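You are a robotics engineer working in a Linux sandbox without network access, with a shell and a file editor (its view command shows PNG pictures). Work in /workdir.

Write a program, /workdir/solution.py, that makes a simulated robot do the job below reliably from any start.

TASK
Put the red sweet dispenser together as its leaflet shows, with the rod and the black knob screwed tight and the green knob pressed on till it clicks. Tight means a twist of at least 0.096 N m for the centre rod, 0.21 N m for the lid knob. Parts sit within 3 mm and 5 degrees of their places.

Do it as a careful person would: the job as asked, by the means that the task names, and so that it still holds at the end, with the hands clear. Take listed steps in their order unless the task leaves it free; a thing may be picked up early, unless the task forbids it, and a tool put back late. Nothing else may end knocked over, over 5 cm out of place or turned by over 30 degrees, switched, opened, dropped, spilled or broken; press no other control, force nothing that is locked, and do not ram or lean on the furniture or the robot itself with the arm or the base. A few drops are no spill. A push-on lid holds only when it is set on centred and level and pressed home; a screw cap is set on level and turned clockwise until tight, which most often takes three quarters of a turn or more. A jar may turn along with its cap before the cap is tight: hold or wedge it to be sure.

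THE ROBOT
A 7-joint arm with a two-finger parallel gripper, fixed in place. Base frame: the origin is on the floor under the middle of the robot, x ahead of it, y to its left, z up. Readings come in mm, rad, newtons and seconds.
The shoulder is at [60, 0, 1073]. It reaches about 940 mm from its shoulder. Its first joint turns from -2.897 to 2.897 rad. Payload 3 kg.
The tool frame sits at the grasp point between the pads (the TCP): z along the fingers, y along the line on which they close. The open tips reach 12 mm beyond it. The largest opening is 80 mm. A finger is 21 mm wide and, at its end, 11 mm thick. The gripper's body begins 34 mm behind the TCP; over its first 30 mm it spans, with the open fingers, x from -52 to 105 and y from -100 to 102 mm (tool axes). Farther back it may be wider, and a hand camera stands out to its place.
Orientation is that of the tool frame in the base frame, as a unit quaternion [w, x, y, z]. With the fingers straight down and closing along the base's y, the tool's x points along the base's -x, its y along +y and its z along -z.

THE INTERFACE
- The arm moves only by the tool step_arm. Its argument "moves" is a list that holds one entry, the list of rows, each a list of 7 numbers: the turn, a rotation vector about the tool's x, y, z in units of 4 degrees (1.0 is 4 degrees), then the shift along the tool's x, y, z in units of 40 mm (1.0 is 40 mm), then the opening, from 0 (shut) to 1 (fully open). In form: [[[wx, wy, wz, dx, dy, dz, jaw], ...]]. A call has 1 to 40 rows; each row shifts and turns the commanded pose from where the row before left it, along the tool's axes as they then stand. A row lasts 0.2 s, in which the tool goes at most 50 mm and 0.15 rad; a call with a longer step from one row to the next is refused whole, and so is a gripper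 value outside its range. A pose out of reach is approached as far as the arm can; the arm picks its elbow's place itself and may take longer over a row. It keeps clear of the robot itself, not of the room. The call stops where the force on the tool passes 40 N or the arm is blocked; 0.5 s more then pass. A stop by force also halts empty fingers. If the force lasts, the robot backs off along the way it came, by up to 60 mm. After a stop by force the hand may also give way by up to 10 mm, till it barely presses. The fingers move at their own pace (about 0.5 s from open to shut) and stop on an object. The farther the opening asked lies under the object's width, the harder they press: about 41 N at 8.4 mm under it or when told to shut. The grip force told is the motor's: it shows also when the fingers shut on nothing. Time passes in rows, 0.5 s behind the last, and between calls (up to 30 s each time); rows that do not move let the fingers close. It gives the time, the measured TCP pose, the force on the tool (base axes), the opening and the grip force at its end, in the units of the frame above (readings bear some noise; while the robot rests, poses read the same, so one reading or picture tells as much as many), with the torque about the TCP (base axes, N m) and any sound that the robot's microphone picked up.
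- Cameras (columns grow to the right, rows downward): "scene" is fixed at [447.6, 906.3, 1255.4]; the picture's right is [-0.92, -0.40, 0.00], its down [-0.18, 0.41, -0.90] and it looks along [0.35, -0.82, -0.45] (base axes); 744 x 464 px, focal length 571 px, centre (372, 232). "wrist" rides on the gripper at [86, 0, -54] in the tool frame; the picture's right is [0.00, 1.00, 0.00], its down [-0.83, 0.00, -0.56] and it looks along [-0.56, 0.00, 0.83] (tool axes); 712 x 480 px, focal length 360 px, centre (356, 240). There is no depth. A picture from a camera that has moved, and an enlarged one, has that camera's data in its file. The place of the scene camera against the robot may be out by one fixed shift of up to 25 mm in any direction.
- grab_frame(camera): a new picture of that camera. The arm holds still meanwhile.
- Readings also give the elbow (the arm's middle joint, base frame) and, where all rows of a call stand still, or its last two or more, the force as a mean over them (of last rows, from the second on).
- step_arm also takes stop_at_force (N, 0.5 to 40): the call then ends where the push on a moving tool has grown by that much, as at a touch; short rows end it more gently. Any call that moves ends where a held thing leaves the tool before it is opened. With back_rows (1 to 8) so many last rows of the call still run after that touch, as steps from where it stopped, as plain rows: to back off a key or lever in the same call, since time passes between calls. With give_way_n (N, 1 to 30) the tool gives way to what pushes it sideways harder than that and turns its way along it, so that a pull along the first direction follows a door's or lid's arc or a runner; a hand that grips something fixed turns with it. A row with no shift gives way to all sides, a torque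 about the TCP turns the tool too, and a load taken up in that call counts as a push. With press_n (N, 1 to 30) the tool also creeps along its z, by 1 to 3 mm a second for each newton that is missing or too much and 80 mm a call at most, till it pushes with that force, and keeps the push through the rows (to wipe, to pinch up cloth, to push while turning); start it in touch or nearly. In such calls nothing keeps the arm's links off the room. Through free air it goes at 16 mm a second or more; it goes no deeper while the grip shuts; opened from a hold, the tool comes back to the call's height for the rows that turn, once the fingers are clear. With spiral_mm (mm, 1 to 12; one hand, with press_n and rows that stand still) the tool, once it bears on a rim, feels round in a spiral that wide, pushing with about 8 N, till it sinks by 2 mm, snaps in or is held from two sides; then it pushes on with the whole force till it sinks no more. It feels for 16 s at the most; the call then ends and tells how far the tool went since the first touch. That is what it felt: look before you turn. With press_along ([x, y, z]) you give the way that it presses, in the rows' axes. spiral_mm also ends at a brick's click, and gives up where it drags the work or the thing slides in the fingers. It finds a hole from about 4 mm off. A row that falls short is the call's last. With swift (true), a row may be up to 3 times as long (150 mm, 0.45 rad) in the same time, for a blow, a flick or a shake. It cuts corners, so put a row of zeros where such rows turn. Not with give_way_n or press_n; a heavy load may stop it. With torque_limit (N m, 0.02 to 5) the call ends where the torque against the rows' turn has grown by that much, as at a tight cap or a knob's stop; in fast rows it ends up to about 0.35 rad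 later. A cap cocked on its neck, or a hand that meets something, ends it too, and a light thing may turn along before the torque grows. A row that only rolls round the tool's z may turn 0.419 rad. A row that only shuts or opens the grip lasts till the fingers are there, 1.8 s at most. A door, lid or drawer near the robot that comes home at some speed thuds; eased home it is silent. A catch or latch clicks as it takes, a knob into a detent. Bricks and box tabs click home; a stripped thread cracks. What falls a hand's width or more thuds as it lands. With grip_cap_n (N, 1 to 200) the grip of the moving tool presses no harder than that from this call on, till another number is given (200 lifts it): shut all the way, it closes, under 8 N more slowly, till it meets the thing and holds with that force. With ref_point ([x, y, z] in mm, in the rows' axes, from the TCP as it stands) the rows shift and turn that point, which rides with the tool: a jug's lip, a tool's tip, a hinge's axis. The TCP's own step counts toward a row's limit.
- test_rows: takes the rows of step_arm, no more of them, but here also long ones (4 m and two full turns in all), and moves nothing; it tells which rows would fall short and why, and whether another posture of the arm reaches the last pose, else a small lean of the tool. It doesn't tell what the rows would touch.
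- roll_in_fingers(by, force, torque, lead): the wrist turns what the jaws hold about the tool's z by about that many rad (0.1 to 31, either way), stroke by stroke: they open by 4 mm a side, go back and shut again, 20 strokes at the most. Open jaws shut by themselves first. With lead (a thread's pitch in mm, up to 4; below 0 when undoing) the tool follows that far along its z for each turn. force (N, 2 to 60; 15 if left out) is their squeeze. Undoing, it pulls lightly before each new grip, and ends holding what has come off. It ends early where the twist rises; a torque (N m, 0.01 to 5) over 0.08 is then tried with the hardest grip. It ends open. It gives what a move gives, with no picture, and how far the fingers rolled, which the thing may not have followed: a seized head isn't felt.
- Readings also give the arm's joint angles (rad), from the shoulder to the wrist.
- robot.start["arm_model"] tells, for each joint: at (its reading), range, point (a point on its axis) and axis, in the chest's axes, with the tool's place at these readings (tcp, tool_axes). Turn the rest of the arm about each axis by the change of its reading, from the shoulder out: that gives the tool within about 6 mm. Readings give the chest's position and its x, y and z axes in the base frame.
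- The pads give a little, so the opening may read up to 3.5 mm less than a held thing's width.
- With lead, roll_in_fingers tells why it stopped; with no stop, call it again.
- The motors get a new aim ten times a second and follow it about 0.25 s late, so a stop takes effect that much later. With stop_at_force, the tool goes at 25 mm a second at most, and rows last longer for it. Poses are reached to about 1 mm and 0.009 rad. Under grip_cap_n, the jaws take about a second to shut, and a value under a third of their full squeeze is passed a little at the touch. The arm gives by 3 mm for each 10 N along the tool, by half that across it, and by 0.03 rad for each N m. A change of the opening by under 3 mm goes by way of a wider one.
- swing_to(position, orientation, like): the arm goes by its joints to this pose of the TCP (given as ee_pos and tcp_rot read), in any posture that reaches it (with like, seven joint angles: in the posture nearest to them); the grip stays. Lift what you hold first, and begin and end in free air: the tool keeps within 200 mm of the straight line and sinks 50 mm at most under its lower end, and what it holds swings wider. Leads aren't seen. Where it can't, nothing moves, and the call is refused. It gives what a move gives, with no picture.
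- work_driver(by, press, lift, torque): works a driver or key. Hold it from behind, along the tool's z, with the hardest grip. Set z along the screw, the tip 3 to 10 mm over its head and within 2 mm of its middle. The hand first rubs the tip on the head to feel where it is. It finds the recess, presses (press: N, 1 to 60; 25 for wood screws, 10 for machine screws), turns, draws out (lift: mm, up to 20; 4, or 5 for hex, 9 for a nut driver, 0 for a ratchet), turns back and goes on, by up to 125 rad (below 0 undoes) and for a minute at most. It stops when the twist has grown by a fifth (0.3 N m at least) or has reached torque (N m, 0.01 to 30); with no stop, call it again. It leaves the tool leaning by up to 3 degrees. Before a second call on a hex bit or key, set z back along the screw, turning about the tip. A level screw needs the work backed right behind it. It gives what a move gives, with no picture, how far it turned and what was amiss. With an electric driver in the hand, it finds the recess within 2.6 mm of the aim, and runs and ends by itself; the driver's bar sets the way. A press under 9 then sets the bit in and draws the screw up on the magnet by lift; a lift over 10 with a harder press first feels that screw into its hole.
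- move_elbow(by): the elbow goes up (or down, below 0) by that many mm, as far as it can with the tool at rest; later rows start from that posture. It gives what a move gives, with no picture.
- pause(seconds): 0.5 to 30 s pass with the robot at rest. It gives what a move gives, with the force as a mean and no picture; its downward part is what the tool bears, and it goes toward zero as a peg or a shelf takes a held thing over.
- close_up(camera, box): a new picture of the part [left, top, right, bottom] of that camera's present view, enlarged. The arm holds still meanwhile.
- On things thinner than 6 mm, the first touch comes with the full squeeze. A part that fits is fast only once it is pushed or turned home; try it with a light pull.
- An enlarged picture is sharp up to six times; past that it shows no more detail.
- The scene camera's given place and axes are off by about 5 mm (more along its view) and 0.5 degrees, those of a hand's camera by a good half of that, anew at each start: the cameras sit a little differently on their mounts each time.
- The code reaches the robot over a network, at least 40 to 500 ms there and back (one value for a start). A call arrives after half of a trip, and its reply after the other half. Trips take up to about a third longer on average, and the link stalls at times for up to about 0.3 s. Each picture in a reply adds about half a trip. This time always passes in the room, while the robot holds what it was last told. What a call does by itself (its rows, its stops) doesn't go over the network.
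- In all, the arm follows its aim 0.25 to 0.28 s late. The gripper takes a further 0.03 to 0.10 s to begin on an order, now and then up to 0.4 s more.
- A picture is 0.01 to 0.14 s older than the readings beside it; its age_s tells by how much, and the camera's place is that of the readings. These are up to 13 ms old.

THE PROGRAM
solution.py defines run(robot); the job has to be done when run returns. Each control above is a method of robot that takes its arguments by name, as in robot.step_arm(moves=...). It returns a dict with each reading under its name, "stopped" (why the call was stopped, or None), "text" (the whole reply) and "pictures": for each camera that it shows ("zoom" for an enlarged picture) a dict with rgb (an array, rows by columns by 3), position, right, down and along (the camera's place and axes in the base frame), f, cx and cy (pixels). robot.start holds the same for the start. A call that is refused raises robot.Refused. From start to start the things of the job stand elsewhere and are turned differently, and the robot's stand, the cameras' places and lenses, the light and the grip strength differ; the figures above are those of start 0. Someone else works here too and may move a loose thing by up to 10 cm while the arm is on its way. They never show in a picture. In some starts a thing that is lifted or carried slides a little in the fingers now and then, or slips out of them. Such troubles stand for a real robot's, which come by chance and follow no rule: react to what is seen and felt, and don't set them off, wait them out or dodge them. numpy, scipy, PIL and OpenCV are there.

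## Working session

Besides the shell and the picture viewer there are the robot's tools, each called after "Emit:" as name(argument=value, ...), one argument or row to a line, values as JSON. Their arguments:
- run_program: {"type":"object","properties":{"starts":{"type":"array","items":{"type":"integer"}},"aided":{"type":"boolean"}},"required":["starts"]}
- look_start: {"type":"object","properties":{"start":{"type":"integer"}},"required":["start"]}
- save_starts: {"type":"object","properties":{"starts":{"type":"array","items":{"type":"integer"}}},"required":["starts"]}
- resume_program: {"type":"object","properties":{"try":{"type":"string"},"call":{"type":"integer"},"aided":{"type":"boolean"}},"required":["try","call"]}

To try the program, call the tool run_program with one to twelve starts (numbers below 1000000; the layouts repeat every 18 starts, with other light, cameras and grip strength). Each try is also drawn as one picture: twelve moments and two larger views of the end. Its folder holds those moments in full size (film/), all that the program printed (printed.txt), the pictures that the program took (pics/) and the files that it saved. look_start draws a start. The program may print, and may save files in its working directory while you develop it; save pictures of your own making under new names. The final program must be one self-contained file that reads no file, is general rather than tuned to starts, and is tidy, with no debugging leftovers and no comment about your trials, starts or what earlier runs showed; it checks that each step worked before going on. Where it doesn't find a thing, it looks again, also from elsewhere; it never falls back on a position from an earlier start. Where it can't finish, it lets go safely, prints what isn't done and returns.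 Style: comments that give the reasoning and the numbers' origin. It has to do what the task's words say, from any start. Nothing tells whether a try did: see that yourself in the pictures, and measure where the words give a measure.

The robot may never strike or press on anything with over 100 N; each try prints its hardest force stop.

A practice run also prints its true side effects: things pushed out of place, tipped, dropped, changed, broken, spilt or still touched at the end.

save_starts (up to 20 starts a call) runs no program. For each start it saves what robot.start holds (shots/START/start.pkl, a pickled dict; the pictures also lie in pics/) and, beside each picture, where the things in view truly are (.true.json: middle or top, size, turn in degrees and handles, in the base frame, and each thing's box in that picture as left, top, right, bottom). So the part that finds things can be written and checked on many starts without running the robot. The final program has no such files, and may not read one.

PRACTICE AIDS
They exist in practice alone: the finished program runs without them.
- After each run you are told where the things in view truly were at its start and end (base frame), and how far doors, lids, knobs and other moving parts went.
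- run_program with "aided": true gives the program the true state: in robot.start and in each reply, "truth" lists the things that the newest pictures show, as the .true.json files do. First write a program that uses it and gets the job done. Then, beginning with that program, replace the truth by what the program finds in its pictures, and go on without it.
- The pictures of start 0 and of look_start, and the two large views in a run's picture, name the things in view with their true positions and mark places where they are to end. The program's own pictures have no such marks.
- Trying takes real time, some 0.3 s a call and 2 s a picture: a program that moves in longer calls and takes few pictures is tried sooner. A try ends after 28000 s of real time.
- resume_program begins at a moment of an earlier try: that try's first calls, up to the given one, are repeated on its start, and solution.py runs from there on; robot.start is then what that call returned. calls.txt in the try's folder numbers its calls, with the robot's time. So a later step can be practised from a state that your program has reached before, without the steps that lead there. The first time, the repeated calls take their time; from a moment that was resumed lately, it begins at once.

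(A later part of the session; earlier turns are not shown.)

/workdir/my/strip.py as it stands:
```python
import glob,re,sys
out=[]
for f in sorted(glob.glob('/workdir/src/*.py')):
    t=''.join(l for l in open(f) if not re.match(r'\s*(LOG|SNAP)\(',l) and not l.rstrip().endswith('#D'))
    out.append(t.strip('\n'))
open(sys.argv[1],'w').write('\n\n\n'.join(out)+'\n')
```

```bash
cd /workdir; cat src/a_geometry.py; cat my/debug.py | head -80
```

```text
"""Puts the sweet dispenser together in the order of its leaflet.

Each thing has a small model of its edges and its bulk. The edges are fitted to
the hand camera's pictures: on the table, in the fingers and in the finished
place. The bulk is what the hand is planned around. Lengths are in mm, angles
in rad unless named otherwise, and poses are 4 x 4 matrices in the base frame.
"""
import itertools
from contextlib import suppress
from functools import cache

import cv2
import numpy as np
from scipy.optimize import least_squares
from scipy.spatial.transform import Rotation

DEG = np.pi / 180
UP = np.array([0.0, 0.0, 1.0])


class Setback(Exception):
    """A step didn't work; it is tried again from what is seen then."""


# ---------------------------------------------------------------- poses

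def frame(position=(0, 0, 0), rotation=np.eye(3)):
    pose = np.eye(4)
    pose[:3, :3], pose[:3, 3] = rotation, position
    return pose


def shift(x=0.0, y=0.0, z=0.0):
    return frame((x, y, z))


def turn(x=0.0, y=0.0, z=0.0):
    return frame(rotation=cv2.Rodrigues(np.array([x, y, z], float))[0])


def inverse(pose):
    return frame(-pose[:3, :3].T @ pose[:3, 3], pose[:3, :3].T)


def carry(pose, points):
    return np.asarray(points, float) @ pose[:3, :3].T + pose[:3, 3]


def nudge(six):
    return shift(*six[:3]) @ turn(*six[3:])


def rotvec(pose):
    return Rotation.from_matrix(pose[:3, :3]).as_rotvec()


def length(vectors):
    return np.linalg.norm(vectors, axis=-1)


def unit(vectors):
    return vectors / (length(vectors)[..., None] + 1e-12)


def wrap(angle):
    return (angle + np.pi) % (2 * np.pi) - np.pi


def heading(pose):
    return np.arctan2(pose[1, 0], pose[0, 0])


def tilt(pose):
    return np.arccos(np.clip(pose[2, 2], -1, 1))


def apart(a, b):
    return length(a[:3, 3] - b[:3, 3])


def swing(a, b):
    """The shortest turn that takes direction a to direction b."""
    axis = np.cross(a, b)
    return turn(*unit(axis) * np.arctan2(length(axis), np.dot(a, b)))


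DOWN = turn(y=np.pi)    # fingers down, camera on the robot's side


def hand(yaw, lean=0.0):
    """A downward tool; with lean its fingers point away from the camera's side."""
    return turn(z=yaw) @ DOWN @ turn(y=-lean)


# ---------------------------------------------------------------- shapes

def arc(radius, z, x=0.0, y=0.0, span=(0, 360)):
    """Points and tangents of a level circle, or of a part of it."""
    count = max(48, int(radius * (span[1] - span[0]) * DEG / 1.5))
    a = np.linspace(*span, count, endpoint=False) * DEG
    return (np.c_[x + radius * np.cos(a), y + radius * np.sin(a), np.full(count, z)],
            np.c_[-np.sin(a), np.cos(a), np.zeros(count)])


def line(a, b, step=1.5):
    a, b = np.array(a, float), np.array(b, float)
    count = max(2, int(length(b - a) / step))
    along = (np.arange(count) + 0.5) / count
    return a + along[:, None] * (b - a), np.tile(unit(b - a), (count, 1))


def spoke(degrees, r0, r1, z):
    c, s = np.cos(degrees * DEG), np.sin(degrees * DEG)
    return line((r0 * c, r0 * s, z), (r1 * c, r1 * s, z))


def outline(*corners):
    return [line(a, b) for a, b in zip(corners, corners[1:] + corners[:1])]


class Shape:
    """A thing in its own frame, whose origin is the middle of its foot.

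    edges: its sharp edges. tubes: round solids (inner radius, outer radius,
    bottom, top). boxes: solids (low corner, high corner). walls: round sides
    whose outline shows (radius, bottom, radius, top). core: points inside it,
    which show its colour from any side. opaque: the tubes that can't be seen
    through, where those aren't all.
    """

    def __init__(self, edges=(), tubes=(), boxes=(), walls=(), colour=None, core=(),
                 opaque=None):
        self.points = np.vstack([np.zeros((0, 3))] + [e[0] for e in edges])
        self.tangents = np.vstack([np.zeros((0, 3))] + [e[1] for e in edges])
        self.tubes, self.boxes, self.walls = tubes, np.array(boxes, float), walls
        self.colour, self.opaque = colour, opaque or tubes
        self.core = np.vstack([np.zeros((0, 3))] + [e[0][::4] for e in core])
        rings = [arc(outer, z)[0] for _, outer, *ends in tubes for z in np.linspace(*ends, 3)]
        self.hull = np.vstack([points[::4] for points in [self.points] + rings])
        self.middle = np.array([0, 0, self.hull[:, 2].max(initial=0) / 2])
        self.radius = length(self.hull - self.middle).max(initial=0)
        # The slant at which it tips over. What is over half as high as wide can rest on its side.
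        self.tipping = np.arctan2(self.hull[:, 0].max(initial=0), self.middle[2])
        self.tall = bool(self.tipping < 63 * DEG)

    def edges(self, eye, most):
        """Of about `most` points on edges and side outlines, those that can be seen from eye."""
        points, tangents = [self.points], [self.tangents]
        for r0, z0, r1, z1 in self.walls:
            away = length(eye[:2])
            if away > 1.2 * max(r0, r1):
                for side in (-1, 1):
                    a = np.arctan2(eye[1], eye[0]) + side * np.arccos(r1 / away)
                    c, s = np.cos(a), np.sin(a)
                    # Long straight lines are common in a room, so they get no more say than a rim.
                    step = max(1.5, (z1 - z0) / 24)
                    p, t = line((r0 * c, r0 * s, z0), (r1 * c, r1 * s, z1), step)
                    points.append(p)
                    tangents.append(t)
        every = 1 + sum(map(len, points)) // most
        points, tangents = np.vstack(points)[::every], np.vstack(tangents)[::every]
        seen = ~self.hides(points, eye)
        return points[seen], tangents[seen]

    def hides(self, points, eye, skin=0.4):
        """Which points have this solid between them and eye."""
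        hidden = np.zeros(len(points), bool)
        ray = eye - points
        ray[abs(ray) < 1e-9] = 1e-9

        def slab(axis, low, high):
            t = (np.array([[low + skin], [high - skin]]) - points[:, axis]) / ray[:, axis]
            return t.min(0), t.max(0)

        def barrel(radius):
            a, b = (ray[:, :2] ** 2).sum(1), (ray[:, :2] * points[:, :2]).sum(1)
            root = np.sqrt(np.maximum(b * b - a * ((points[:, :2] ** 2).sum(1) - radius ** 2), 0))
            return (-b - root) / a, (-b + root) / a

        def common(*spans):
            return (np.max([s[0] for s in spans], 0).clip(0),
                    np.min([s[1] for s in spans], 0).clip(max=1))

        for inner, outer, bottom, top in self.opaque:
            enter, leave = common(slab(2, bottom, top), barrel(outer - skin))
            bore = barrel(inner + skin)
            hidden |= (enter < leave) & ~((inner > 0) & (bore[0] <= enter) & (leave <= bore[1]))
        for low, high in self.boxes:
            enter, leave = common(*(slab(k, low[k], high[k]) for k in range(3)))
            hidden |= enter < leave
        return hidden

    def distance(self, points):
        """How far each point is from the solid (below 0 inside it)."""
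        def beyond(*excess):
            return (np.sqrt(sum(np.maximum(e, 0) ** 2 for e in excess))
                    + np.minimum(np.maximum.reduce(excess), 0))

        x, y, z = np.moveaxis(points, -1, 0)
        radius = np.hypot(x, y)
        found = [beyond(np.maximum(inner - radius, radius - outer) if inner else radius - outer,
                        np.maximum(bottom - z, z - top))
                 for inner, outer, bottom, top in self.tubes]
        found += [beyond(*(np.maximum(a - v, v - b) for a, v, b in zip(low, (x, y, z), high)))
                  for low, high in self.boxes]
        return np.minimum.reduce(found)


def stacked(layers):
    """One shape for (shape, height) pairs on a common axis; only the lowest has boxes."""
    def lifted(tubes, z):
        return [(inner, outer, bottom + z, top + z) for inner, outer, bottom, top in tubes]

    return Shape(edges=[(shape.points + z * UP, shape.tangents) for shape, z in layers],
                 tubes=[t for shape, z in layers for t in lifted(shape.tubes, z)],
                 opaque=[t for shape, z in layers for t in lifted(shape.opaque, z)],
                 walls=[(r0, z0 + z, r1, z1 + z) for shape, z in layers
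                        for r0, z0, r1, z1 in shape.walls],
                 boxes=layers[0][0].boxes)


# All sizes below are the things' own, measured in enlarged pictures from several sides.
# The dispenser's frame has x away from the chute and the side box towards -y.
# Boxes reach down into the table, so that nothing can seem to fit under them.
STUD_TOP = 110.5
PIN = (0.0, -93.8)
TRAY_RING = (-109.0, 0.0)
BASE = Shape(
    edges=[arc(58.8, 102.7), arc(56.5, 103.4), arc(54.5, 101.3), arc(48.8, 94.5),
           arc(3, STUD_TOP), arc(3.75, 70.6, *PIN),
           arc(27.5, 12.4, *TRAY_RING), arc(30.6, 12.3, *TRAY_RING),
           line((-144, -34, 6), (-144, 34, 6)),
           *(line((-143, y, 6), (-70, y, 6)) for y in (-35, 35)),
           spoke(155, 23, 41, 65.6), spoke(205, 23, 41, 65.6)],
    tubes=[(0, 65.7, 0, 11), (0, 58.8, 0, 65.6), (48.8, 58.8, 65, 94.5), (54.5, 58.8, 94, 101.6),
           (56, 58.8, 101, 103), (0, 5.5, 65, 102), (0, 3.3, 102, STUD_TOP)],
    boxes=[((-19, -112, -20), (19, -55, 60)), ((-144, -35, -20), (-55, 35, 6)),
           ((-83, -19, 44), (-55, 19, 60)), ((-2.5, -96, 60), (2.5, -91, 71))],
    colour="red",
    core=[arc(50, 100), arc(52, 20), arc(35, 50), arc(15, 3, *TRAY_RING), arc(10, 30, 0, -98),
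          arc(12, 50, 0, -75), arc(10, 10, 0, -98)])

# The table top, and in its frame the shelving at its right edge and the wall behind.
TABLE_FRONT = Shape(edges=[line((-300, -413, 0), (-300, 413, 0))])
TABLE_SIDES = Shape(edges=[line((-300, y, 0), (300, y, 0)) for y in (-413, 413)])
TABLE = Shape(boxes=[((-300, -413, -40), (300, 413, 0))])
SHELVING = Shape(boxes=[((-177, -900, 28), (320, -421, 65)), ((-179, -900, 28), (-167, -421, 143)),
                        ((-119, -900, 348), (320, -421, 465)), ((305, -900, 0), (500, 900, 900))])

# The leaflet is an A3 card that leans back from its lower edge; its stand fills the room behind.
LEAFLET_LEAN = 30 * DEG
LEAFLET = Shape(edges=outline((0, -210, 0), (0, 210, 0), (0, 210, 297), (0, -210, 297)),
                boxes=[((0, -210, 0), (100, 210, 297))])
BOARD = Shape(edges=outline((-85, -30, 12), (85, -30, 12), (85, 30, 12), (-85, 30, 12)),
              boxes=[((-85, -30, -20), (85, 30, 12))], colour="wood",
              core=[line((-78, y, 9), (78, y, 9)) for y in (-20, 20)])

# The parts' edges are rounded off, so they show about 1 mm inside the parts' full heights.
GEAR = Shape(edges=[arc(12, 18.7), arc(5.9, 19.3), arc(12, 4.3), arc(37.8, 3.8)],
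             tubes=[(6, 37.5, 0, 3.8), (6, 12, 0, 19)], walls=[(12, 4.5, 12, 18.7)],
             colour="yellow", core=[arc(30, 3), arc(18, 3)])
WHEEL = Shape(edges=[arc(18, 24.9), arc(12.5, 25.4), arc(44.8, 12.9), arc(44.8, 0.3)],
              tubes=[(12.5, 44.8, 0.3, 13), (12.5, 18, 0.3, 25)], walls=[(17.9, 14, 17.9, 24.9)],
              colour="white", core=[arc(43, 12), arc(15.2, 24)])
# The guard's plate spans 240 degrees; in its place the gap faces +x.
GUARD = Shape(edges=[arc(23.9, 13.5), arc(18.6, 14.2), arc(48.2, 2, span=(60, 300)),
                     spoke(60, 25, 48, 2), spoke(300, 25, 48, 2)],
              tubes=[(18.6, 48, 0, 2.2), (18.6, 24, 0, 13.8)], walls=[(24, 3, 24, 13.5)],
              colour="blue", core=[arc(38, 2, span=(66, 294)), arc(21.3, 13)])
ROD = Shape(edges=[arc(8.9, 98.9), arc(9, 0), arc(3, 126.8)],
            tubes=[(0, 9, 0, 99), (0, 3.9, 99, 126), (0, 3, 99, 127)],
            walls=[(9, 0, 9, 99), (3.95, 100, 3.95, 126)], core=[line((0, 0, 8), (0, 0, 92))])
# Of the clear drum, mainly a frosted band at each end shows.
DRUM = Shape(edges=[arc(50.65, z) for z in (0.3, 3.3, 106.4, 109.4)]
             + [arc(53.8, z) for z in (-0.5, 3.1, 106, 108.8)],
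             tubes=[(50.7, 54, 0, 110)], opaque=[(50.7, 53.8, 0, 3), (50.7, 53.8, 106.3, 109)])
LID = Shape(edges=[arc(19.5, 22.9), arc(4.4, 23.4), arc(58.8, 8.8), arc(58.8, 0.2)],
            tubes=[(0, 58.8, 0, 9), (0, 19.5, 0, 23.1)], walls=[(19.5, 10, 19.5, 22.9)],
            colour="red", core=[arc(50, 8), arc(30, 8)])
BLACK_KNOB = Shape(edges=[arc(15, 18.2), arc(15, 0.5)], tubes=[(0, 15, 0.5, 18.4)],
                   walls=[(14.9, 1, 14.9, 18)], colour="black", core=[arc(10, 15), arc(10, 6)])
GREEN_KNOB = Shape(edges=[arc(17, 22.5), arc(17, 0.6)], tubes=[(0, 17, 0.6, 22.7)],
                   walls=[(16.8, 1, 16.8, 22)], colour="green", core=[arc(12, 19), arc(12, 8)])
CUP = Shape(edges=[arc(27.4, 33.3), arc(25.8, 33.8), arc(24.9, 0)],
            tubes=[(25.5, 26, 0, 33.4), (0, 24.9, 0, 2)], walls=[(25.1, 0, 27.4, 33.3)],
            opaque=[(0, 24.9, 0, 2), (24, 25.2, 0, 14), (25, 26.2, 13, 33)],
            core=[arc(8, 6), arc(8, 16)])



np.set_printoptions(precision=2, suppress=True, linewidth=200, legacy="1.25")
_log = open("log.txt", "w")
def LOG(*a):
    if a[0] != "  free": print(*a, file=_log, flush=True)
def show(T): return np.r_[T[:3, 3], rotvec(T) / DEG]
def EXTRA(r): return [l[:150] for l in r['text'].split('\n') if l.split(':')[0] not in ('time','ee_pos','tcp_rot','force','moment','grip_width','grip_force','joint angles','elbow','chest position','chest axes','mean force','truth','stops so far','elbow') and not l.startswith(('joints allow','stopped'))]
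NAMES = {p.shape: p.name for p in PARTS} | {BOARD: "board"}
import pickle as _pickle
_snaps = open("snaps.pkl", "wb")
_truth = {}
_TN = {'gear': 'drive gear', 'wheel': 'portion wheel', 'guard': 'guard plate', 'drum': 'dispenser drum', 'lid': 'dispenser lid', 'cup': 'catch cup', 'rod': 'centre rod', 'black knob': 'lid knob', 'green knob': 'turning knob'}
_H = {'gear': 20, 'wheel': 26, 'guard': 15, 'drum': 110, 'lid': 24, 'cup': 34, 'rod': 127.5, 'black knob': 20, 'green knob': 24}
_View_init = View.__init__
def _init(self, picture, error, opening=None):
    _View_init(self, picture, error, opening)
    self.key = (np.array(picture["position"]), picture["f"], picture["cx"], opening)
View.__init__ = _init
class _Spy:
    def __init__(self, robot): self._r = robot; self.start = robot.start; self.Refused = robot.Refused; self.n = 0
    def __getattr__(self, name):
        def call(**k):
            r = getattr(self._r, name)(**k); self.n += 1
            if name == "step_arm" and "press_n" in k and not _truth.get("_said"): LOG("keys", list(r)); _truth["_said"] = 1
            if r.get("pictures") and r.get("truth"):
                _s = _truth.get('_said'); _truth.clear(); _truth['_said'] = _s; t = r["truth"]; t = t.get("things", t) if isinstance(t, dict) else t
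                _truth.update({x["name"]: x for x in t if isinstance(x, dict) and "name" in x})
            if any(w in r["text"].lower() for w in ("sound", "heard", "thud", "click", "crack")) or (r.get("stopped") and "changed by as much" not in r["stopped"]):
                LOG("    [%d %s]" % (self.n, name), r.get("stopped"), EXTRA(r))
            return r
        return call
def TRUE(part, pose, axes=np.eye(4)):
    t = _truth.get(_TN[part.name])
    if not t: return "-"
    mid = carry(pose, (-12 * (part.shape is GUARD), 0, _H[part.name] / 2))
    return "true" + str((axes[:3, :3].T @ (np.array(t["centre"]) - mid)).round(1)) + (" tilt %s" % t["tilt"] if t.get("tilt") else "")
def SNAP(job, tag, part, views, pose):
    _pickle.dump(dict(tag=tag, part=part and part.name, views=[v.key for v in views], pose=pose, error=job.arm.error.copy(), tool=job.arm.pose,
        places={NAMES.get(s, "base" if s is BASE else "table" if s is TABLE else "leaflet" if s is LEAFLET else "shelving"): p for s, p in job.places.items()},
        fitted=[p.name for p in job.fitted], load=job.load and job.load[1], truth=dict(_truth), call=job.arm.robot.n), _snaps); _snaps.flush()
_run = run
def run(robot):
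    _run(_Spy(robot))
```

```bash
cd /workdir; export OMP_NUM_THREADS=1 OPENBLAS_NUM_THREADS=1; mkdir -p my/src_wip; cp src/* my/src_wip/; cp my/src_043/* src/; python3 my/strip.py solution.py; python3 -c "import solution"; awk 'length>100' solution.py | head; wc -l solution.py; grep -n "LOG\|SNAP\|#D\|open(" solution.py | head; cp solution.py my/final_045.py
```

```text
2127 solution.py
```

Emit:
run_program(
  starts=[134,135,136,137,138,139,140,141,142,143,144,145],
)

```text
start 134: the program ran to its end; ended at 1087 s after 429 calls; force stops 0; side effects: none; picture: runs/045_start134/film.png
truly, at the start (base frame, mm): drive gear middle [429.0, 242.0, 750.0], turned 55.0 degrees; portion wheel middle [114.0, 646.0, 753.0], turned 58.0 degrees; guard plate middle [198.0, 495.0, 747.0], turned 170.0 degrees; dispenser drum middle [260.0, 767.0, 795.0], turned -161.0 degrees; dispenser lid middle [306.0, 604.0, 752.0], turned -45.0 degrees; catch cup middle [489.0, 159.0, 757.0], turned -65.0 degrees; centre rod middle [593.0, 253.0, 816.0], turned -45.0 degrees; lid knob middle [620.0, 360.0, 750.0], turned 9.0 degrees; turning knob middle [701.0, 336.0, 752.0], turned 45.0 degrees
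truly, at the end (base frame, mm): drive gear middle [373.0, 451.0, 816.0], turned 80.0 degrees; portion wheel middle [373.0, 451.0, 824.0], turned 23.0 degrees; guard plate middle [365.0, 443.0, 835.0], turned -45.0 degrees; dispenser drum middle [373.0, 451.0, 891.0], turned -176.0 degrees; dispenser lid middle [374.0, 451.0, 952.0], turned -67.0 degrees; catch cup middle [295.0, 373.0, 765.0], turned -50.0 degrees; centre rod middle [373.0, 451.0, 908.0], turned 73.0 degrees; lid knob middle [373.0, 451.0, 974.0], turned -164.0 degrees; turning knob middle [440.0, 385.0, 812.0], turned 148.0 degrees; dispenser base middle [363.0, 407.0, 795.0], turned -45.0 degrees; peg board middle [551.0, 295.0, 754.0], turned -46.0 degrees
Setback with the wheel: it slipped out of the fingers.
Setback with the cup: stopped in row 3: the held thing left the tool; the commanded pose is now the measured one.
Setback with the cup: it can't be gripped as its seat needs.
Setback with the cup: the fingers met something.
Setback with the cup: it can't be gripped as its seat needs.
The dispenser is put together.

start 135: the program ran to its end; ended at 996 s after 377 calls; force stops 0; side effects: none; picture: runs/045_start135/film.png
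truly, at the start (base frame, mm): drive gear middle [535.0, -133.0, 750.0], turned 11.0 degrees; portion wheel middle [463.0, 399.0, 753.0], turned -38.0 degrees; guard plate middle [452.0, 246.0, 747.0], turned -82.0 degrees; dispenser drum middle [762.0, 428.0, 795.0], turned 81.0 degrees; dispenser lid middle [656.0, 283.0, 752.0], turned -93.0 degrees; catch cup middle [433.0, -96.0, 757.0], turned -123.0 degrees; centre rod middle [633.0, -213.0, 816.0], turned -90.0 degrees; lid knob middle [552.0, -231.0, 750.0], turned 24.0 degrees; turning knob middle [706.0, -166.0, 752.0], turned 64.0 degrees; dispenser base middle [544.0, 81.0, 795.0], turned -90.0 degrees; peg board middle [633.0, -155.0, 754.0], turned -90.0 degrees; dispenser leaflet middle [851.0, 94.0, 873.0], turned -89.0 degrees
truly, at the end (base frame, mm): drive gear middle [583.0, 106.0, 816.0], turned 42.0 degrees; portion wheel middle [583.0, 105.0, 824.0], turned -64.0 degrees; guard plate middle [571.0, 105.0, 835.0], turned -90.0 degrees; dispenser drum middle [583.0, 105.0, 891.0], turned 33.0 degrees; dispenser lid middle [583.0, 106.0, 952.0], turned -112.0 degrees; catch cup middle [473.0, 104.0, 765.0], turned -114.0 degrees; centre rod middle [583.0, 105.0, 908.0], turned 114.0 degrees; lid knob middle [583.0, 105.0, 974.0], turned -119.0 degrees; turning knob middle [583.0, 11.0, 812.0], turned 95.0 degrees; dispenser base middle [544.0, 81.0, 795.0], turned -90.0 degrees; peg board middle [633.0, -155.0, 754.0], turned -90.0 degrees
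Setback with the wheel: it slipped out of the fingers.
Setback with the rod: the held thing left the tool; the commanded pose is now the measured one.
Setback with the lid: it isn't where it was.
Setback with the cup: stopped in row 1: the held thing left the tool; the commanded pose is now the measured one.
The dispenser is put together.

start 136: the program ran to its end; ended at 841 s after 332 calls; force stops 0; side effects: none; picture: runs/045_start136/film.png
truly, at the start (base frame, mm): drive gear middle [491.0, 299.0, 750.0], turned -52.0 degrees; portion wheel middle [233.0, 724.0, 753.0], turned 160.0 degrees; guard plate middle [252.0, 540.0, 747.0], turned 40.0 degrees; dispenser drum middle [345.0, 835.0, 795.0], turned -37.0 degrees; dispenser lid middle [357.0, 644.0, 752.0], turned -45.0 degrees; catch cup middle [538.0, 194.0, 757.0], turned 55.0 degrees; centre rod middle [666.0, 304.0, 816.0], turned -54.0 degrees; lid knob middle [626.0, 169.0, 750.0], turned -139.0 degrees; turning knob middle [479.0, 148.0, 752.0], turned 113.0 degrees; dispenser base middle [398.0, 442.0, 795.0], turned -45.0 degrees; peg board middle [633.0, 351.0, 754.0], turned -54.0 degrees
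truly, at the end (base frame, mm): drive gear middle [409.0, 486.0, 816.0], turned -48.0 degrees; portion wheel middle [409.0, 487.0, 824.0], turned 134.0 degrees; guard plate middle [400.0, 478.0, 835.0], turned -45.0 degrees; dispenser drum middle [408.0, 487.0, 891.0], turned -81.0 degrees; dispenser lid middle [409.0, 487.0, 952.0], turned -70.0 degrees; catch cup middle [332.0, 409.0, 765.0], turned 90.0 degrees; centre rod middle [409.0, 486.0, 908.0], turned 69.0 degrees; lid knob middle [409.0, 486.0, 974.0], turned 122.0 degrees; turning knob middle [475.0, 420.0, 812.0], turned -132.0 degrees; dispenser base middle [398.0, 442.0, 795.0], turned -45.0 degrees
The dispenser is put together.

start 137: the program ran to its end; ended at 986 s after 371 calls; force stops 0; side effects: none; picture: runs/045_start137/film.png
truly, at the start (base frame, mm): drive gear middle [430.0, 308.0, 750.0], turned 12.0 degrees; portion wheel middle [53.0, 629.0, 753.0], turned 172.0 degrees; guard plate middle [113.0, 494.0, 747.0], turned -25.0 degrees; dispenser drum middle [152.0, 732.0, 795.0], turned -40.0 degrees; dispenser lid middle [275.0, 641.0, 752.0], turned -46.0 degrees; catch cup middle [503.0, 111.0, 757.0], turned -44.0 degrees; centre rod middle [664.0, 357.0, 816.0], turned -20.0 degrees; lid knob middle [464.0, 515.0, 750.0], turned -117.0 degrees; turning knob middle [518.0, 474.0, 752.0], turned -63.0 degrees; dispenser base middle [327.0, 442.0, 795.0], turned -45.0 degrees; dispenser leaflet middle [447.0, 734.0, 873.0], turned -45.0 degrees; peg board middle [609.0, 377.0, 754.0], turned -20.0 degrees
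truly, at the end (base frame, mm): drive gear middle [337.0, 486.0, 816.0], turned 8.0 degrees; portion wheel middle [337.0, 485.0, 824.0], turned 170.0 degrees; guard plate middle [328.0, 478.0, 835.0], turned -45.0 degrees; dispenser drum middle [337.0, 486.0, 891.0], turned -64.0 degrees; dispenser lid middle [337.0, 487.0, 952.0], turned -56.0 degrees; catch cup middle [260.0, 407.0, 765.0], turned 2.0 degrees; centre rod middle [337.0, 486.0, 908.0], turned 101.0 degrees; lid knob middle [337.0, 486.0, 974.0], turned 169.0 degrees; turning knob middle [404.0, 420.0, 812.0], turned -58.0 degrees; dispenser base middle [326.0, 441.0, 795.0], turned -45.0 degrees
Setback with the wheel: it slipped out of the fingers.
The dispenser is put together.

start 138: the program ran to its end; ended at 961 s after 315 calls; force stops 0; side effects: none; picture: runs/045_start138/film.png
truly, at the start (base frame, mm): drive gear middle [488.0, 376.0, 750.0], turned 56.0 degrees; portion wheel middle [46.0, 669.0, 753.0], turned 125.0 degrees; guard plate middle [160.0, 568.0, 747.0], turned -163.0 degrees; dispenser drum middle [186.0, 822.0, 795.0], turned -56.0 degrees; dispenser lid middle [282.0, 719.0, 752.0], turned -44.0 degrees; catch cup middle [543.0, 283.0, 757.0], turned 149.0 degrees; centre rod middle [635.0, 385.0, 816.0], turned -41.0 degrees; lid knob middle [470.0, 202.0, 750.0], turned -96.0 degrees; turning knob middle [240.0, 377.0, 752.0], turned -117.0 degrees; dispenser base middle [327.0, 513.0, 795.0], turned -45.0 degrees
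truly, at the end (base frame, mm): portion wheel middle [337.0, 557.0, 824.0], turned 100.0 degrees; guard plate middle [329.0, 549.0, 835.0], turned -45.0 degrees; dispenser drum middle [338.0, 557.0, 891.0], turned -121.0 degrees; dispenser lid middle [338.0, 557.0, 952.0], turned -129.0 degrees; catch cup middle [260.0, 479.0, 765.0], turned -116.0 degrees; centre rod middle [338.0, 557.0, 908.0], turned 92.0 degrees; lid knob middle [338.0, 557.0, 974.0], turned 94.0 degrees; turning knob middle [404.0, 491.0, 812.0], turned -143.0 degrees; dispenser base middle [327.0, 513.0, 795.0], turned -45.0 degrees
The dispenser is put together.

start 139: the program ran to its end; ended at 939 s after 344 calls; force stops 0; side effects: none; picture: runs/045_start139/film.png
truly, at the start (base frame, mm): drive gear middle [461.0, 367.0, 750.0], turned -135.0 degrees; portion wheel middle [104.0, 682.0, 753.0], turned -121.0 degrees; guard plate middle [215.0, 623.0, 747.0], turned -40.0 degrees; dispenser drum middle [233.0, 853.0, 795.0], turned 144.0 degrees; dispenser lid middle [300.0, 708.0, 752.0], turned -41.0 degrees; catch cup middle [530.0, 160.0, 757.0], turned 15.0 degrees; centre rod middle [654.0, 309.0, 816.0], turned -55.0 degrees; lid knob middle [635.0, 417.0, 750.0], turned -180.0 degrees; turning knob middle [307.0, 386.0, 752.0], turned -142.0 degrees; dispenser base middle [398.0, 513.0, 795.0], turned -45.0 degrees
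truly, at the end (base frame, mm): portion wheel middle [409.0, 558.0, 824.0], turned -156.0 degrees; guard plate middle [400.0, 549.0, 835.0], turned -45.0 degrees; dispenser drum middle [409.0, 557.0, 891.0], turned 110.0 degrees; dispenser lid middle [409.0, 557.0, 952.0], turned -55.0 degrees; catch cup middle [331.0, 479.0, 765.0], turned 50.0 degrees; centre rod middle [409.0, 557.0, 908.0], turned 67.0 degrees; lid knob middle [409.0, 557.0, 974.0], turned -10.0 degrees; turning knob middle [475.0, 491.0, 812.0], turned -77.0 degrees; dispenser base middle [398.0, 513.0, 795.0], turned -45.0 degrees
Setback with the green knob: stopped in row 2: the force on the tool changed by as much as was asked; the commanded pose now lies on the row's line, as far along as the tool got.
The dispenser is put together.

start 140: the program ran to its end; ended at 895 s after 345 calls; force stops 0; side effects: none; picture: runs/045_start140/film.png
truly, at the start (base frame, mm): drive gear middle [600.0, -141.0, 750.0], turned 33.0 degrees; portion wheel middle [571.0, 358.0, 753.0], turned -177.0 degrees; guard plate middle [609.0, 202.0, 747.0], turned 60.0 degrees; dispenser drum middle [808.0, 353.0, 795.0], turned 101.0 degrees; dispenser lid middle [763.0, 200.0, 752.0], turned -86.0 degrees; catch cup middle [649.0, -246.0, 757.0], turned -103.0 degrees; centre rod middle [743.0, -288.0, 816.0], turned -85.0 degrees; lid knob middle [793.0, 77.0, 750.0], turned 47.0 degrees; turning knob middle [824.0, -230.0, 752.0], turned 71.0 degrees
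truly, at the end (base frame, mm): portion wheel middle [683.0, 55.0, 824.0], turned 143.0 degrees; guard plate middle [672.0, 56.0, 835.0], turned -89.0 degrees; dispenser drum middle [683.0, 55.0, 891.0], turned 41.0 degrees; dispenser lid middle [683.0, 55.0, 952.0], turned -116.0 degrees; catch cup middle [573.0, 55.0, 765.0], turned -125.0 degrees; centre rod middle [683.0, 55.0, 908.0], turned 43.0 degrees; lid knob middle [683.0, 55.0, 974.0], turned 177.0 degrees; turning knob middle [683.0, -39.0, 812.0], turned -179.0 degrees; dispenser base middle [644.0, 31.0, 795.0], turned -90.0 degrees
Setback with the cup: it isn't where it was.
The dispenser is put together.

start 141: the program ran to its end; ended at 1151 s after 435 calls; force stops 0; side effects: none; picture: runs/045_start141/film.png
truly, at the start (base frame, mm): drive gear middle [405.0, 225.0, 750.0], turned 107.0 degrees; portion wheel middle [-15.0, 694.0, 753.0], turned -39.0 degrees; guard plate middle [118.0, 607.0, 747.0], turned 112.0 degrees; dispenser drum middle [88.0, 808.0, 795.0], turned 154.0 degrees; dispenser lid middle [206.0, 715.0, 752.0], turned -51.0 degrees; catch cup middle [290.0, 303.0, 757.0], turned 57.0 degrees; centre rod middle [533.0, 369.0, 816.0], turned -59.0 degrees; lid knob middle [555.0, 336.0, 756.0], turned -45.0 degrees; turning knob middle [465.0, 495.0, 764.0], turned 148.0 degrees; dispenser base middle [257.0, 513.0, 795.0], turned -45.0 degrees
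truly, at the end (base frame, mm): drive gear middle [267.0, 558.0, 816.0], turned 142.0 degrees; portion wheel middle [268.0, 558.0, 824.0], turned -58.0 degrees; guard plate middle [259.0, 549.0, 835.0], turned -45.0 degrees; dispenser drum middle [267.0, 557.0, 891.0], turned 119.0 degrees; dispenser lid middle [268.0, 558.0, 952.0], turned -155.0 degrees; catch cup middle [190.0, 479.0, 765.0], turned 52.0 degrees; centre rod middle [267.0, 557.0, 908.0], turned 62.0 degrees; lid knob middle [267.0, 557.0, 974.0], turned 161.0 degrees; turning knob middle [334.0, 491.0, 812.0], turned 173.0 degrees; dispenser base middle [257.0, 513.0, 795.0], turned -45.0 degrees; peg board middle [503.0, 419.0, 754.0], turned -59.0 degrees
Setback with the wheel: the held thing left the tool; the commanded pose is now the measured one.
Setback with the black knob: it can't be gripped as its seat needs.
The dispenser is put together.

start 142: the program ran to its end; ended at 859 s after 351 calls; force stops 0; side effects: none; picture: runs/045_start142/film.png
truly, at the start (base frame, mm): drive gear middle [438.0, 429.0, 750.0], turned -28.0 degrees; portion wheel middle [-27.0, 757.0, 753.0], turned -70.0 degrees; guard plate middle [149.0, 630.0, 747.0], turned -159.0 degrees; dispenser drum middle [122.0, 817.0, 795.0], turned -34.0 degrees; dispenser lid middle [251.0, 750.0, 752.0], turned -45.0 degrees; catch cup middle [484.0, 336.0, 757.0], turned -28.0 degrees; centre rod middle [578.0, 459.0, 816.0], turned -45.0 degrees; lid knob middle [564.0, 412.0, 756.0], turned 58.0 degrees; turning knob middle [301.0, 329.0, 752.0], turned -63.0 degrees; dispenser base middle [292.0, 548.0, 795.0], turned -45.0 degrees
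truly, at the end (base frame, mm): portion wheel middle [303.0, 593.0, 824.0], turned -70.0 degrees; guard plate middle [294.0, 585.0, 835.0], turned -45.0 degrees; dispenser drum middle [303.0, 592.0, 891.0], turned -78.0 degrees; dispenser lid middle [303.0, 593.0, 952.0], turned -140.0 degrees; catch cup middle [225.0, 515.0, 765.0], turned -14.0 degrees; centre rod middle [303.0, 593.0, 908.0], turned 76.0 degrees; lid knob middle [303.0, 593.0, 974.0], turned -47.0 degrees; turning knob middle [369.0, 526.0, 812.0], turned -78.0 degrees; dispenser base middle [292.0, 548.0, 795.0], turned -45.0 degrees
Setback with the black knob: it can't be gripped as its seat needs.
The dispenser is put together.

start 143: the program ran to its end; ended at 899 s after 372 calls; force stops 0; side effects: none; picture: runs/045_start143/film.png
truly, at the start (base frame, mm): drive gear middle [213.0, -408.0, 750.0], turned 102.0 degrees; portion wheel middle [713.0, 46.0, 753.0], turned 48.0 degrees; guard plate middle [624.0, -28.0, 747.0], turned -63.0 degrees; dispenser drum middle [807.0, -95.0, 795.0], turned 63.0 degrees; dispenser lid middle [715.0, -216.0, 752.0], turned -135.0 degrees; catch cup middle [417.0, -512.0, 757.0], turned 67.0 degrees; centre rod middle [283.0, -514.0, 816.0], turned -125.0 degrees; lid knob middle [396.0, -181.0, 750.0], turned -26.0 degrees; turning knob middle [344.0, -582.0, 752.0], turned 56.0 degrees; peg board middle [317.0, -466.0, 754.0], turned -125.0 degrees; dispenser base middle [513.0, -257.0, 795.0], turned -135.0 degrees
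truly, at the end (base frame, mm): drive gear middle [557.0, -267.0, 816.0], turned 148.0 degrees; portion wheel middle [558.0, -267.0, 824.0], turned 33.0 degrees; guard plate middle [549.0, -259.0, 835.0], turned -135.0 degrees; dispenser drum middle [557.0, -267.0, 891.0], turned 37.0 degrees; dispenser lid middle [557.0, -267.0, 952.0], turned -148.0 degrees; catch cup middle [480.0, -190.0, 765.0], turned 80.0 degrees; centre rod middle [557.0, -267.0, 908.0], turned 66.0 degrees; lid knob middle [557.0, -267.0, 974.0], turned 136.0 degrees; turning knob middle [491.0, -333.0, 812.0], turned -128.0 degrees; dispenser base middle [513.0, -256.0, 795.0], turned -135.0 degrees; peg board middle [317.0, -466.0, 754.0], turned -125.0 degrees
Setback with the cup: the held thing left the tool; the commanded pose is now the measured one.
Setback with the cup: it can't be gripped as its seat needs.
The dispenser is put together.

start 144: the program ran to its end; ended at 941 s after 342 calls; force stops 0; side effects: none; picture: runs/045_start144/film.png
truly, at the start (base frame, mm): drive gear middle [660.0, -276.0, 750.0], turned -153.0 degrees; portion wheel middle [608.0, 404.0, 753.0], turned -157.0 degrees; guard plate middle [628.0, 247.0, 747.0], turned -129.0 degrees; dispenser drum middle [860.0, 402.0, 795.0], turned -66.0 degrees; dispenser lid middle [808.0, 253.0, 752.0], turned -90.0 degrees; catch cup middle [638.0, -147.0, 757.0], turned -160.0 degrees; centre rod middle [846.0, -200.0, 816.0], turned -83.0 degrees; lid knob middle [853.0, 14.0, 750.0], turned -159.0 degrees; turning knob middle [718.0, -184.0, 752.0], turned -17.0 degrees
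truly, at the end (base frame, mm): portion wheel middle [734.0, 105.0, 824.0], turned 174.0 degrees; guard plate middle [722.0, 105.0, 835.0], turned -90.0 degrees; dispenser drum middle [733.0, 105.0, 891.0], turned -103.0 degrees; dispenser lid middle [734.0, 105.0, 952.0], turned 160.0 degrees; catch cup middle [624.0, 104.0, 765.0], turned -139.0 degrees; centre rod middle [733.0, 105.0, 908.0], turned 31.0 degrees; lid knob middle [733.0, 105.0, 974.0], turned -11.0 degrees; turning knob middle [733.0, 11.0, 812.0], turned -57.0 degrees; dispenser base middle [694.0, 81.0, 795.0], turned -90.0 degrees
The dispenser is put together.

start 145: the program ran to its end; ended at 900 s after 337 calls; force stops 0; side effects: none; picture: runs/045_start145/film.png
truly, at the start (base frame, mm): drive gear middle [592.0, -215.0, 750.0], turned 85.0 degrees; portion wheel middle [565.0, 394.0, 753.0], turned -167.0 degrees; guard plate middle [489.0, 240.0, 747.0], turned 118.0 degrees; dispenser drum middle [834.0, 360.0, 795.0], turned -113.0 degrees; dispenser lid middle [653.0, 223.0, 752.0], turned -124.0 degrees; catch cup middle [474.0, -155.0, 757.0], turned 50.0 degrees; centre rod middle [712.0, -238.0, 816.0], turned -77.0 degrees; lid knob middle [706.0, -330.0, 750.0], turned 166.0 degrees; turning knob middle [646.0, -322.0, 752.0], turned -113.0 degrees; dispenser base middle [594.0, 31.0, 795.0], turned -90.0 degrees
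truly, at the end (base frame, mm): drive gear middle [633.0, 55.0, 816.0], turned 116.0 degrees; portion wheel middle [633.0, 55.0, 824.0], turned 173.0 degrees; guard plate middle [622.0, 55.0, 835.0], turned -90.0 degrees; dispenser drum middle [634.0, 55.0, 891.0], turned -163.0 degrees; dispenser lid middle [634.0, 55.0, 952.0], turned -63.0 degrees; catch cup middle [523.0, 55.0, 765.0], turned 80.0 degrees; centre rod middle [633.0, 55.0, 908.0], turned 45.0 degrees; lid knob middle [633.0, 55.0, 974.0], turned -3.0 degrees; turning knob middle [633.0, -39.0, 812.0], turned 67.0 degrees; dispenser base middle [594.0, 31.0, 795.0], turned -90.0 degrees
Setback with the wheel: it isn't where it was.
Setback with the black knob: it can't be gripped as its seat needs.
The dispenser is put together.
```

```bash
cd /workdir; ls runs/045_start134 runs/045_start134/film; cat runs/045_start139/printed.txt; grep -n "" runs/045_start139/calls.txt | tail -60 | cut -c1-220
```

```text
runs/045_start134:
calls.txt
film
film.png
pics
printed.txt
solution.py

runs/045_start134/film:
00_0s.png
01_33s.png
02_57s.png
03_122s.png
04_158s.png
05_202s.png
06_272s.png
07_340s.png
08_517s.png
09_732s.png
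10_905s.png
11_1087s.png
Setback with the green knob: stopped in row 2: the force on the tool changed by as much as was asked; the commanded pose now lies on the row's line, as far along as the tool got.
The dispenser is put together.
285:285 824.4 s swing_to
286:286 827.2 s swing_to
287:287 828.5 s swing_to
288:288 829.9 s swing_to
289:289 830.2 s close_up
290:290 831.8 s step_arm
291:291 835.2 s step_arm
292:292 836.4 s step_arm
293:293 836.8 s close_up
294:294 840.0 s step_arm
295:295 848.3 s swing_to
296:296 849.6 s swing_to
297:297 851.4 s swing_to
298:298 855.1 s swing_to
299:299 858.2 s swing_to
300:300 859.8 s swing_to
301:301 861.0 s swing_to
302:302 862.3 s swing_to
303:303 862.6 s close_up
304:304 866.2 s step_arm
305:305 867.3 s step_arm
306:306 868.3 s step_arm
307:307 872.9 s step_arm
308:308 873.9 s step_arm
309:309 876.3 s step_arm
310:310 879.1 s step_arm
311:311 880.4 s step_arm
312:312 880.7 s grab_frame
313:313 883.4 s swing_to
314:314 885.2 s swing_to
315:315 886.9 s swing_to
316:316 887.2 s grab_frame
317:317 890.4 s swing_to
318:318 892.3 s swing_to
319:319 892.6 s close_up
320:320 897.3 s swing_to
321:321 897.6 s close_up
322:322 899.4 s step_arm
323:323 903.0 s step_arm
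324:324 904.8 s step_arm
325:325 905.1 s close_up
326:326 908.4 s step_arm
327:327 911.1 s swing_to
328:328 913.9 s step_arm
329:329 915.3 s step_arm
330:330 915.6 s close_up
331:331 919.4 s step_arm
332:332 920.4 s step_arm
333:333 921.5 s step_arm
334:334 923.3 s step_arm
335:335 924.5 s step_arm
336:336 926.3 s step_arm
337:337 927.3 s step_arm
338:338 928.6 s step_arm
339:339 931.4 s step_arm
340:340 932.7 s step_arm
341:341 933.0 s grab_frame
342:342 935.3 s swing_to
343:343 936.8 s swing_to
344:344 938.4 s swing_to
```

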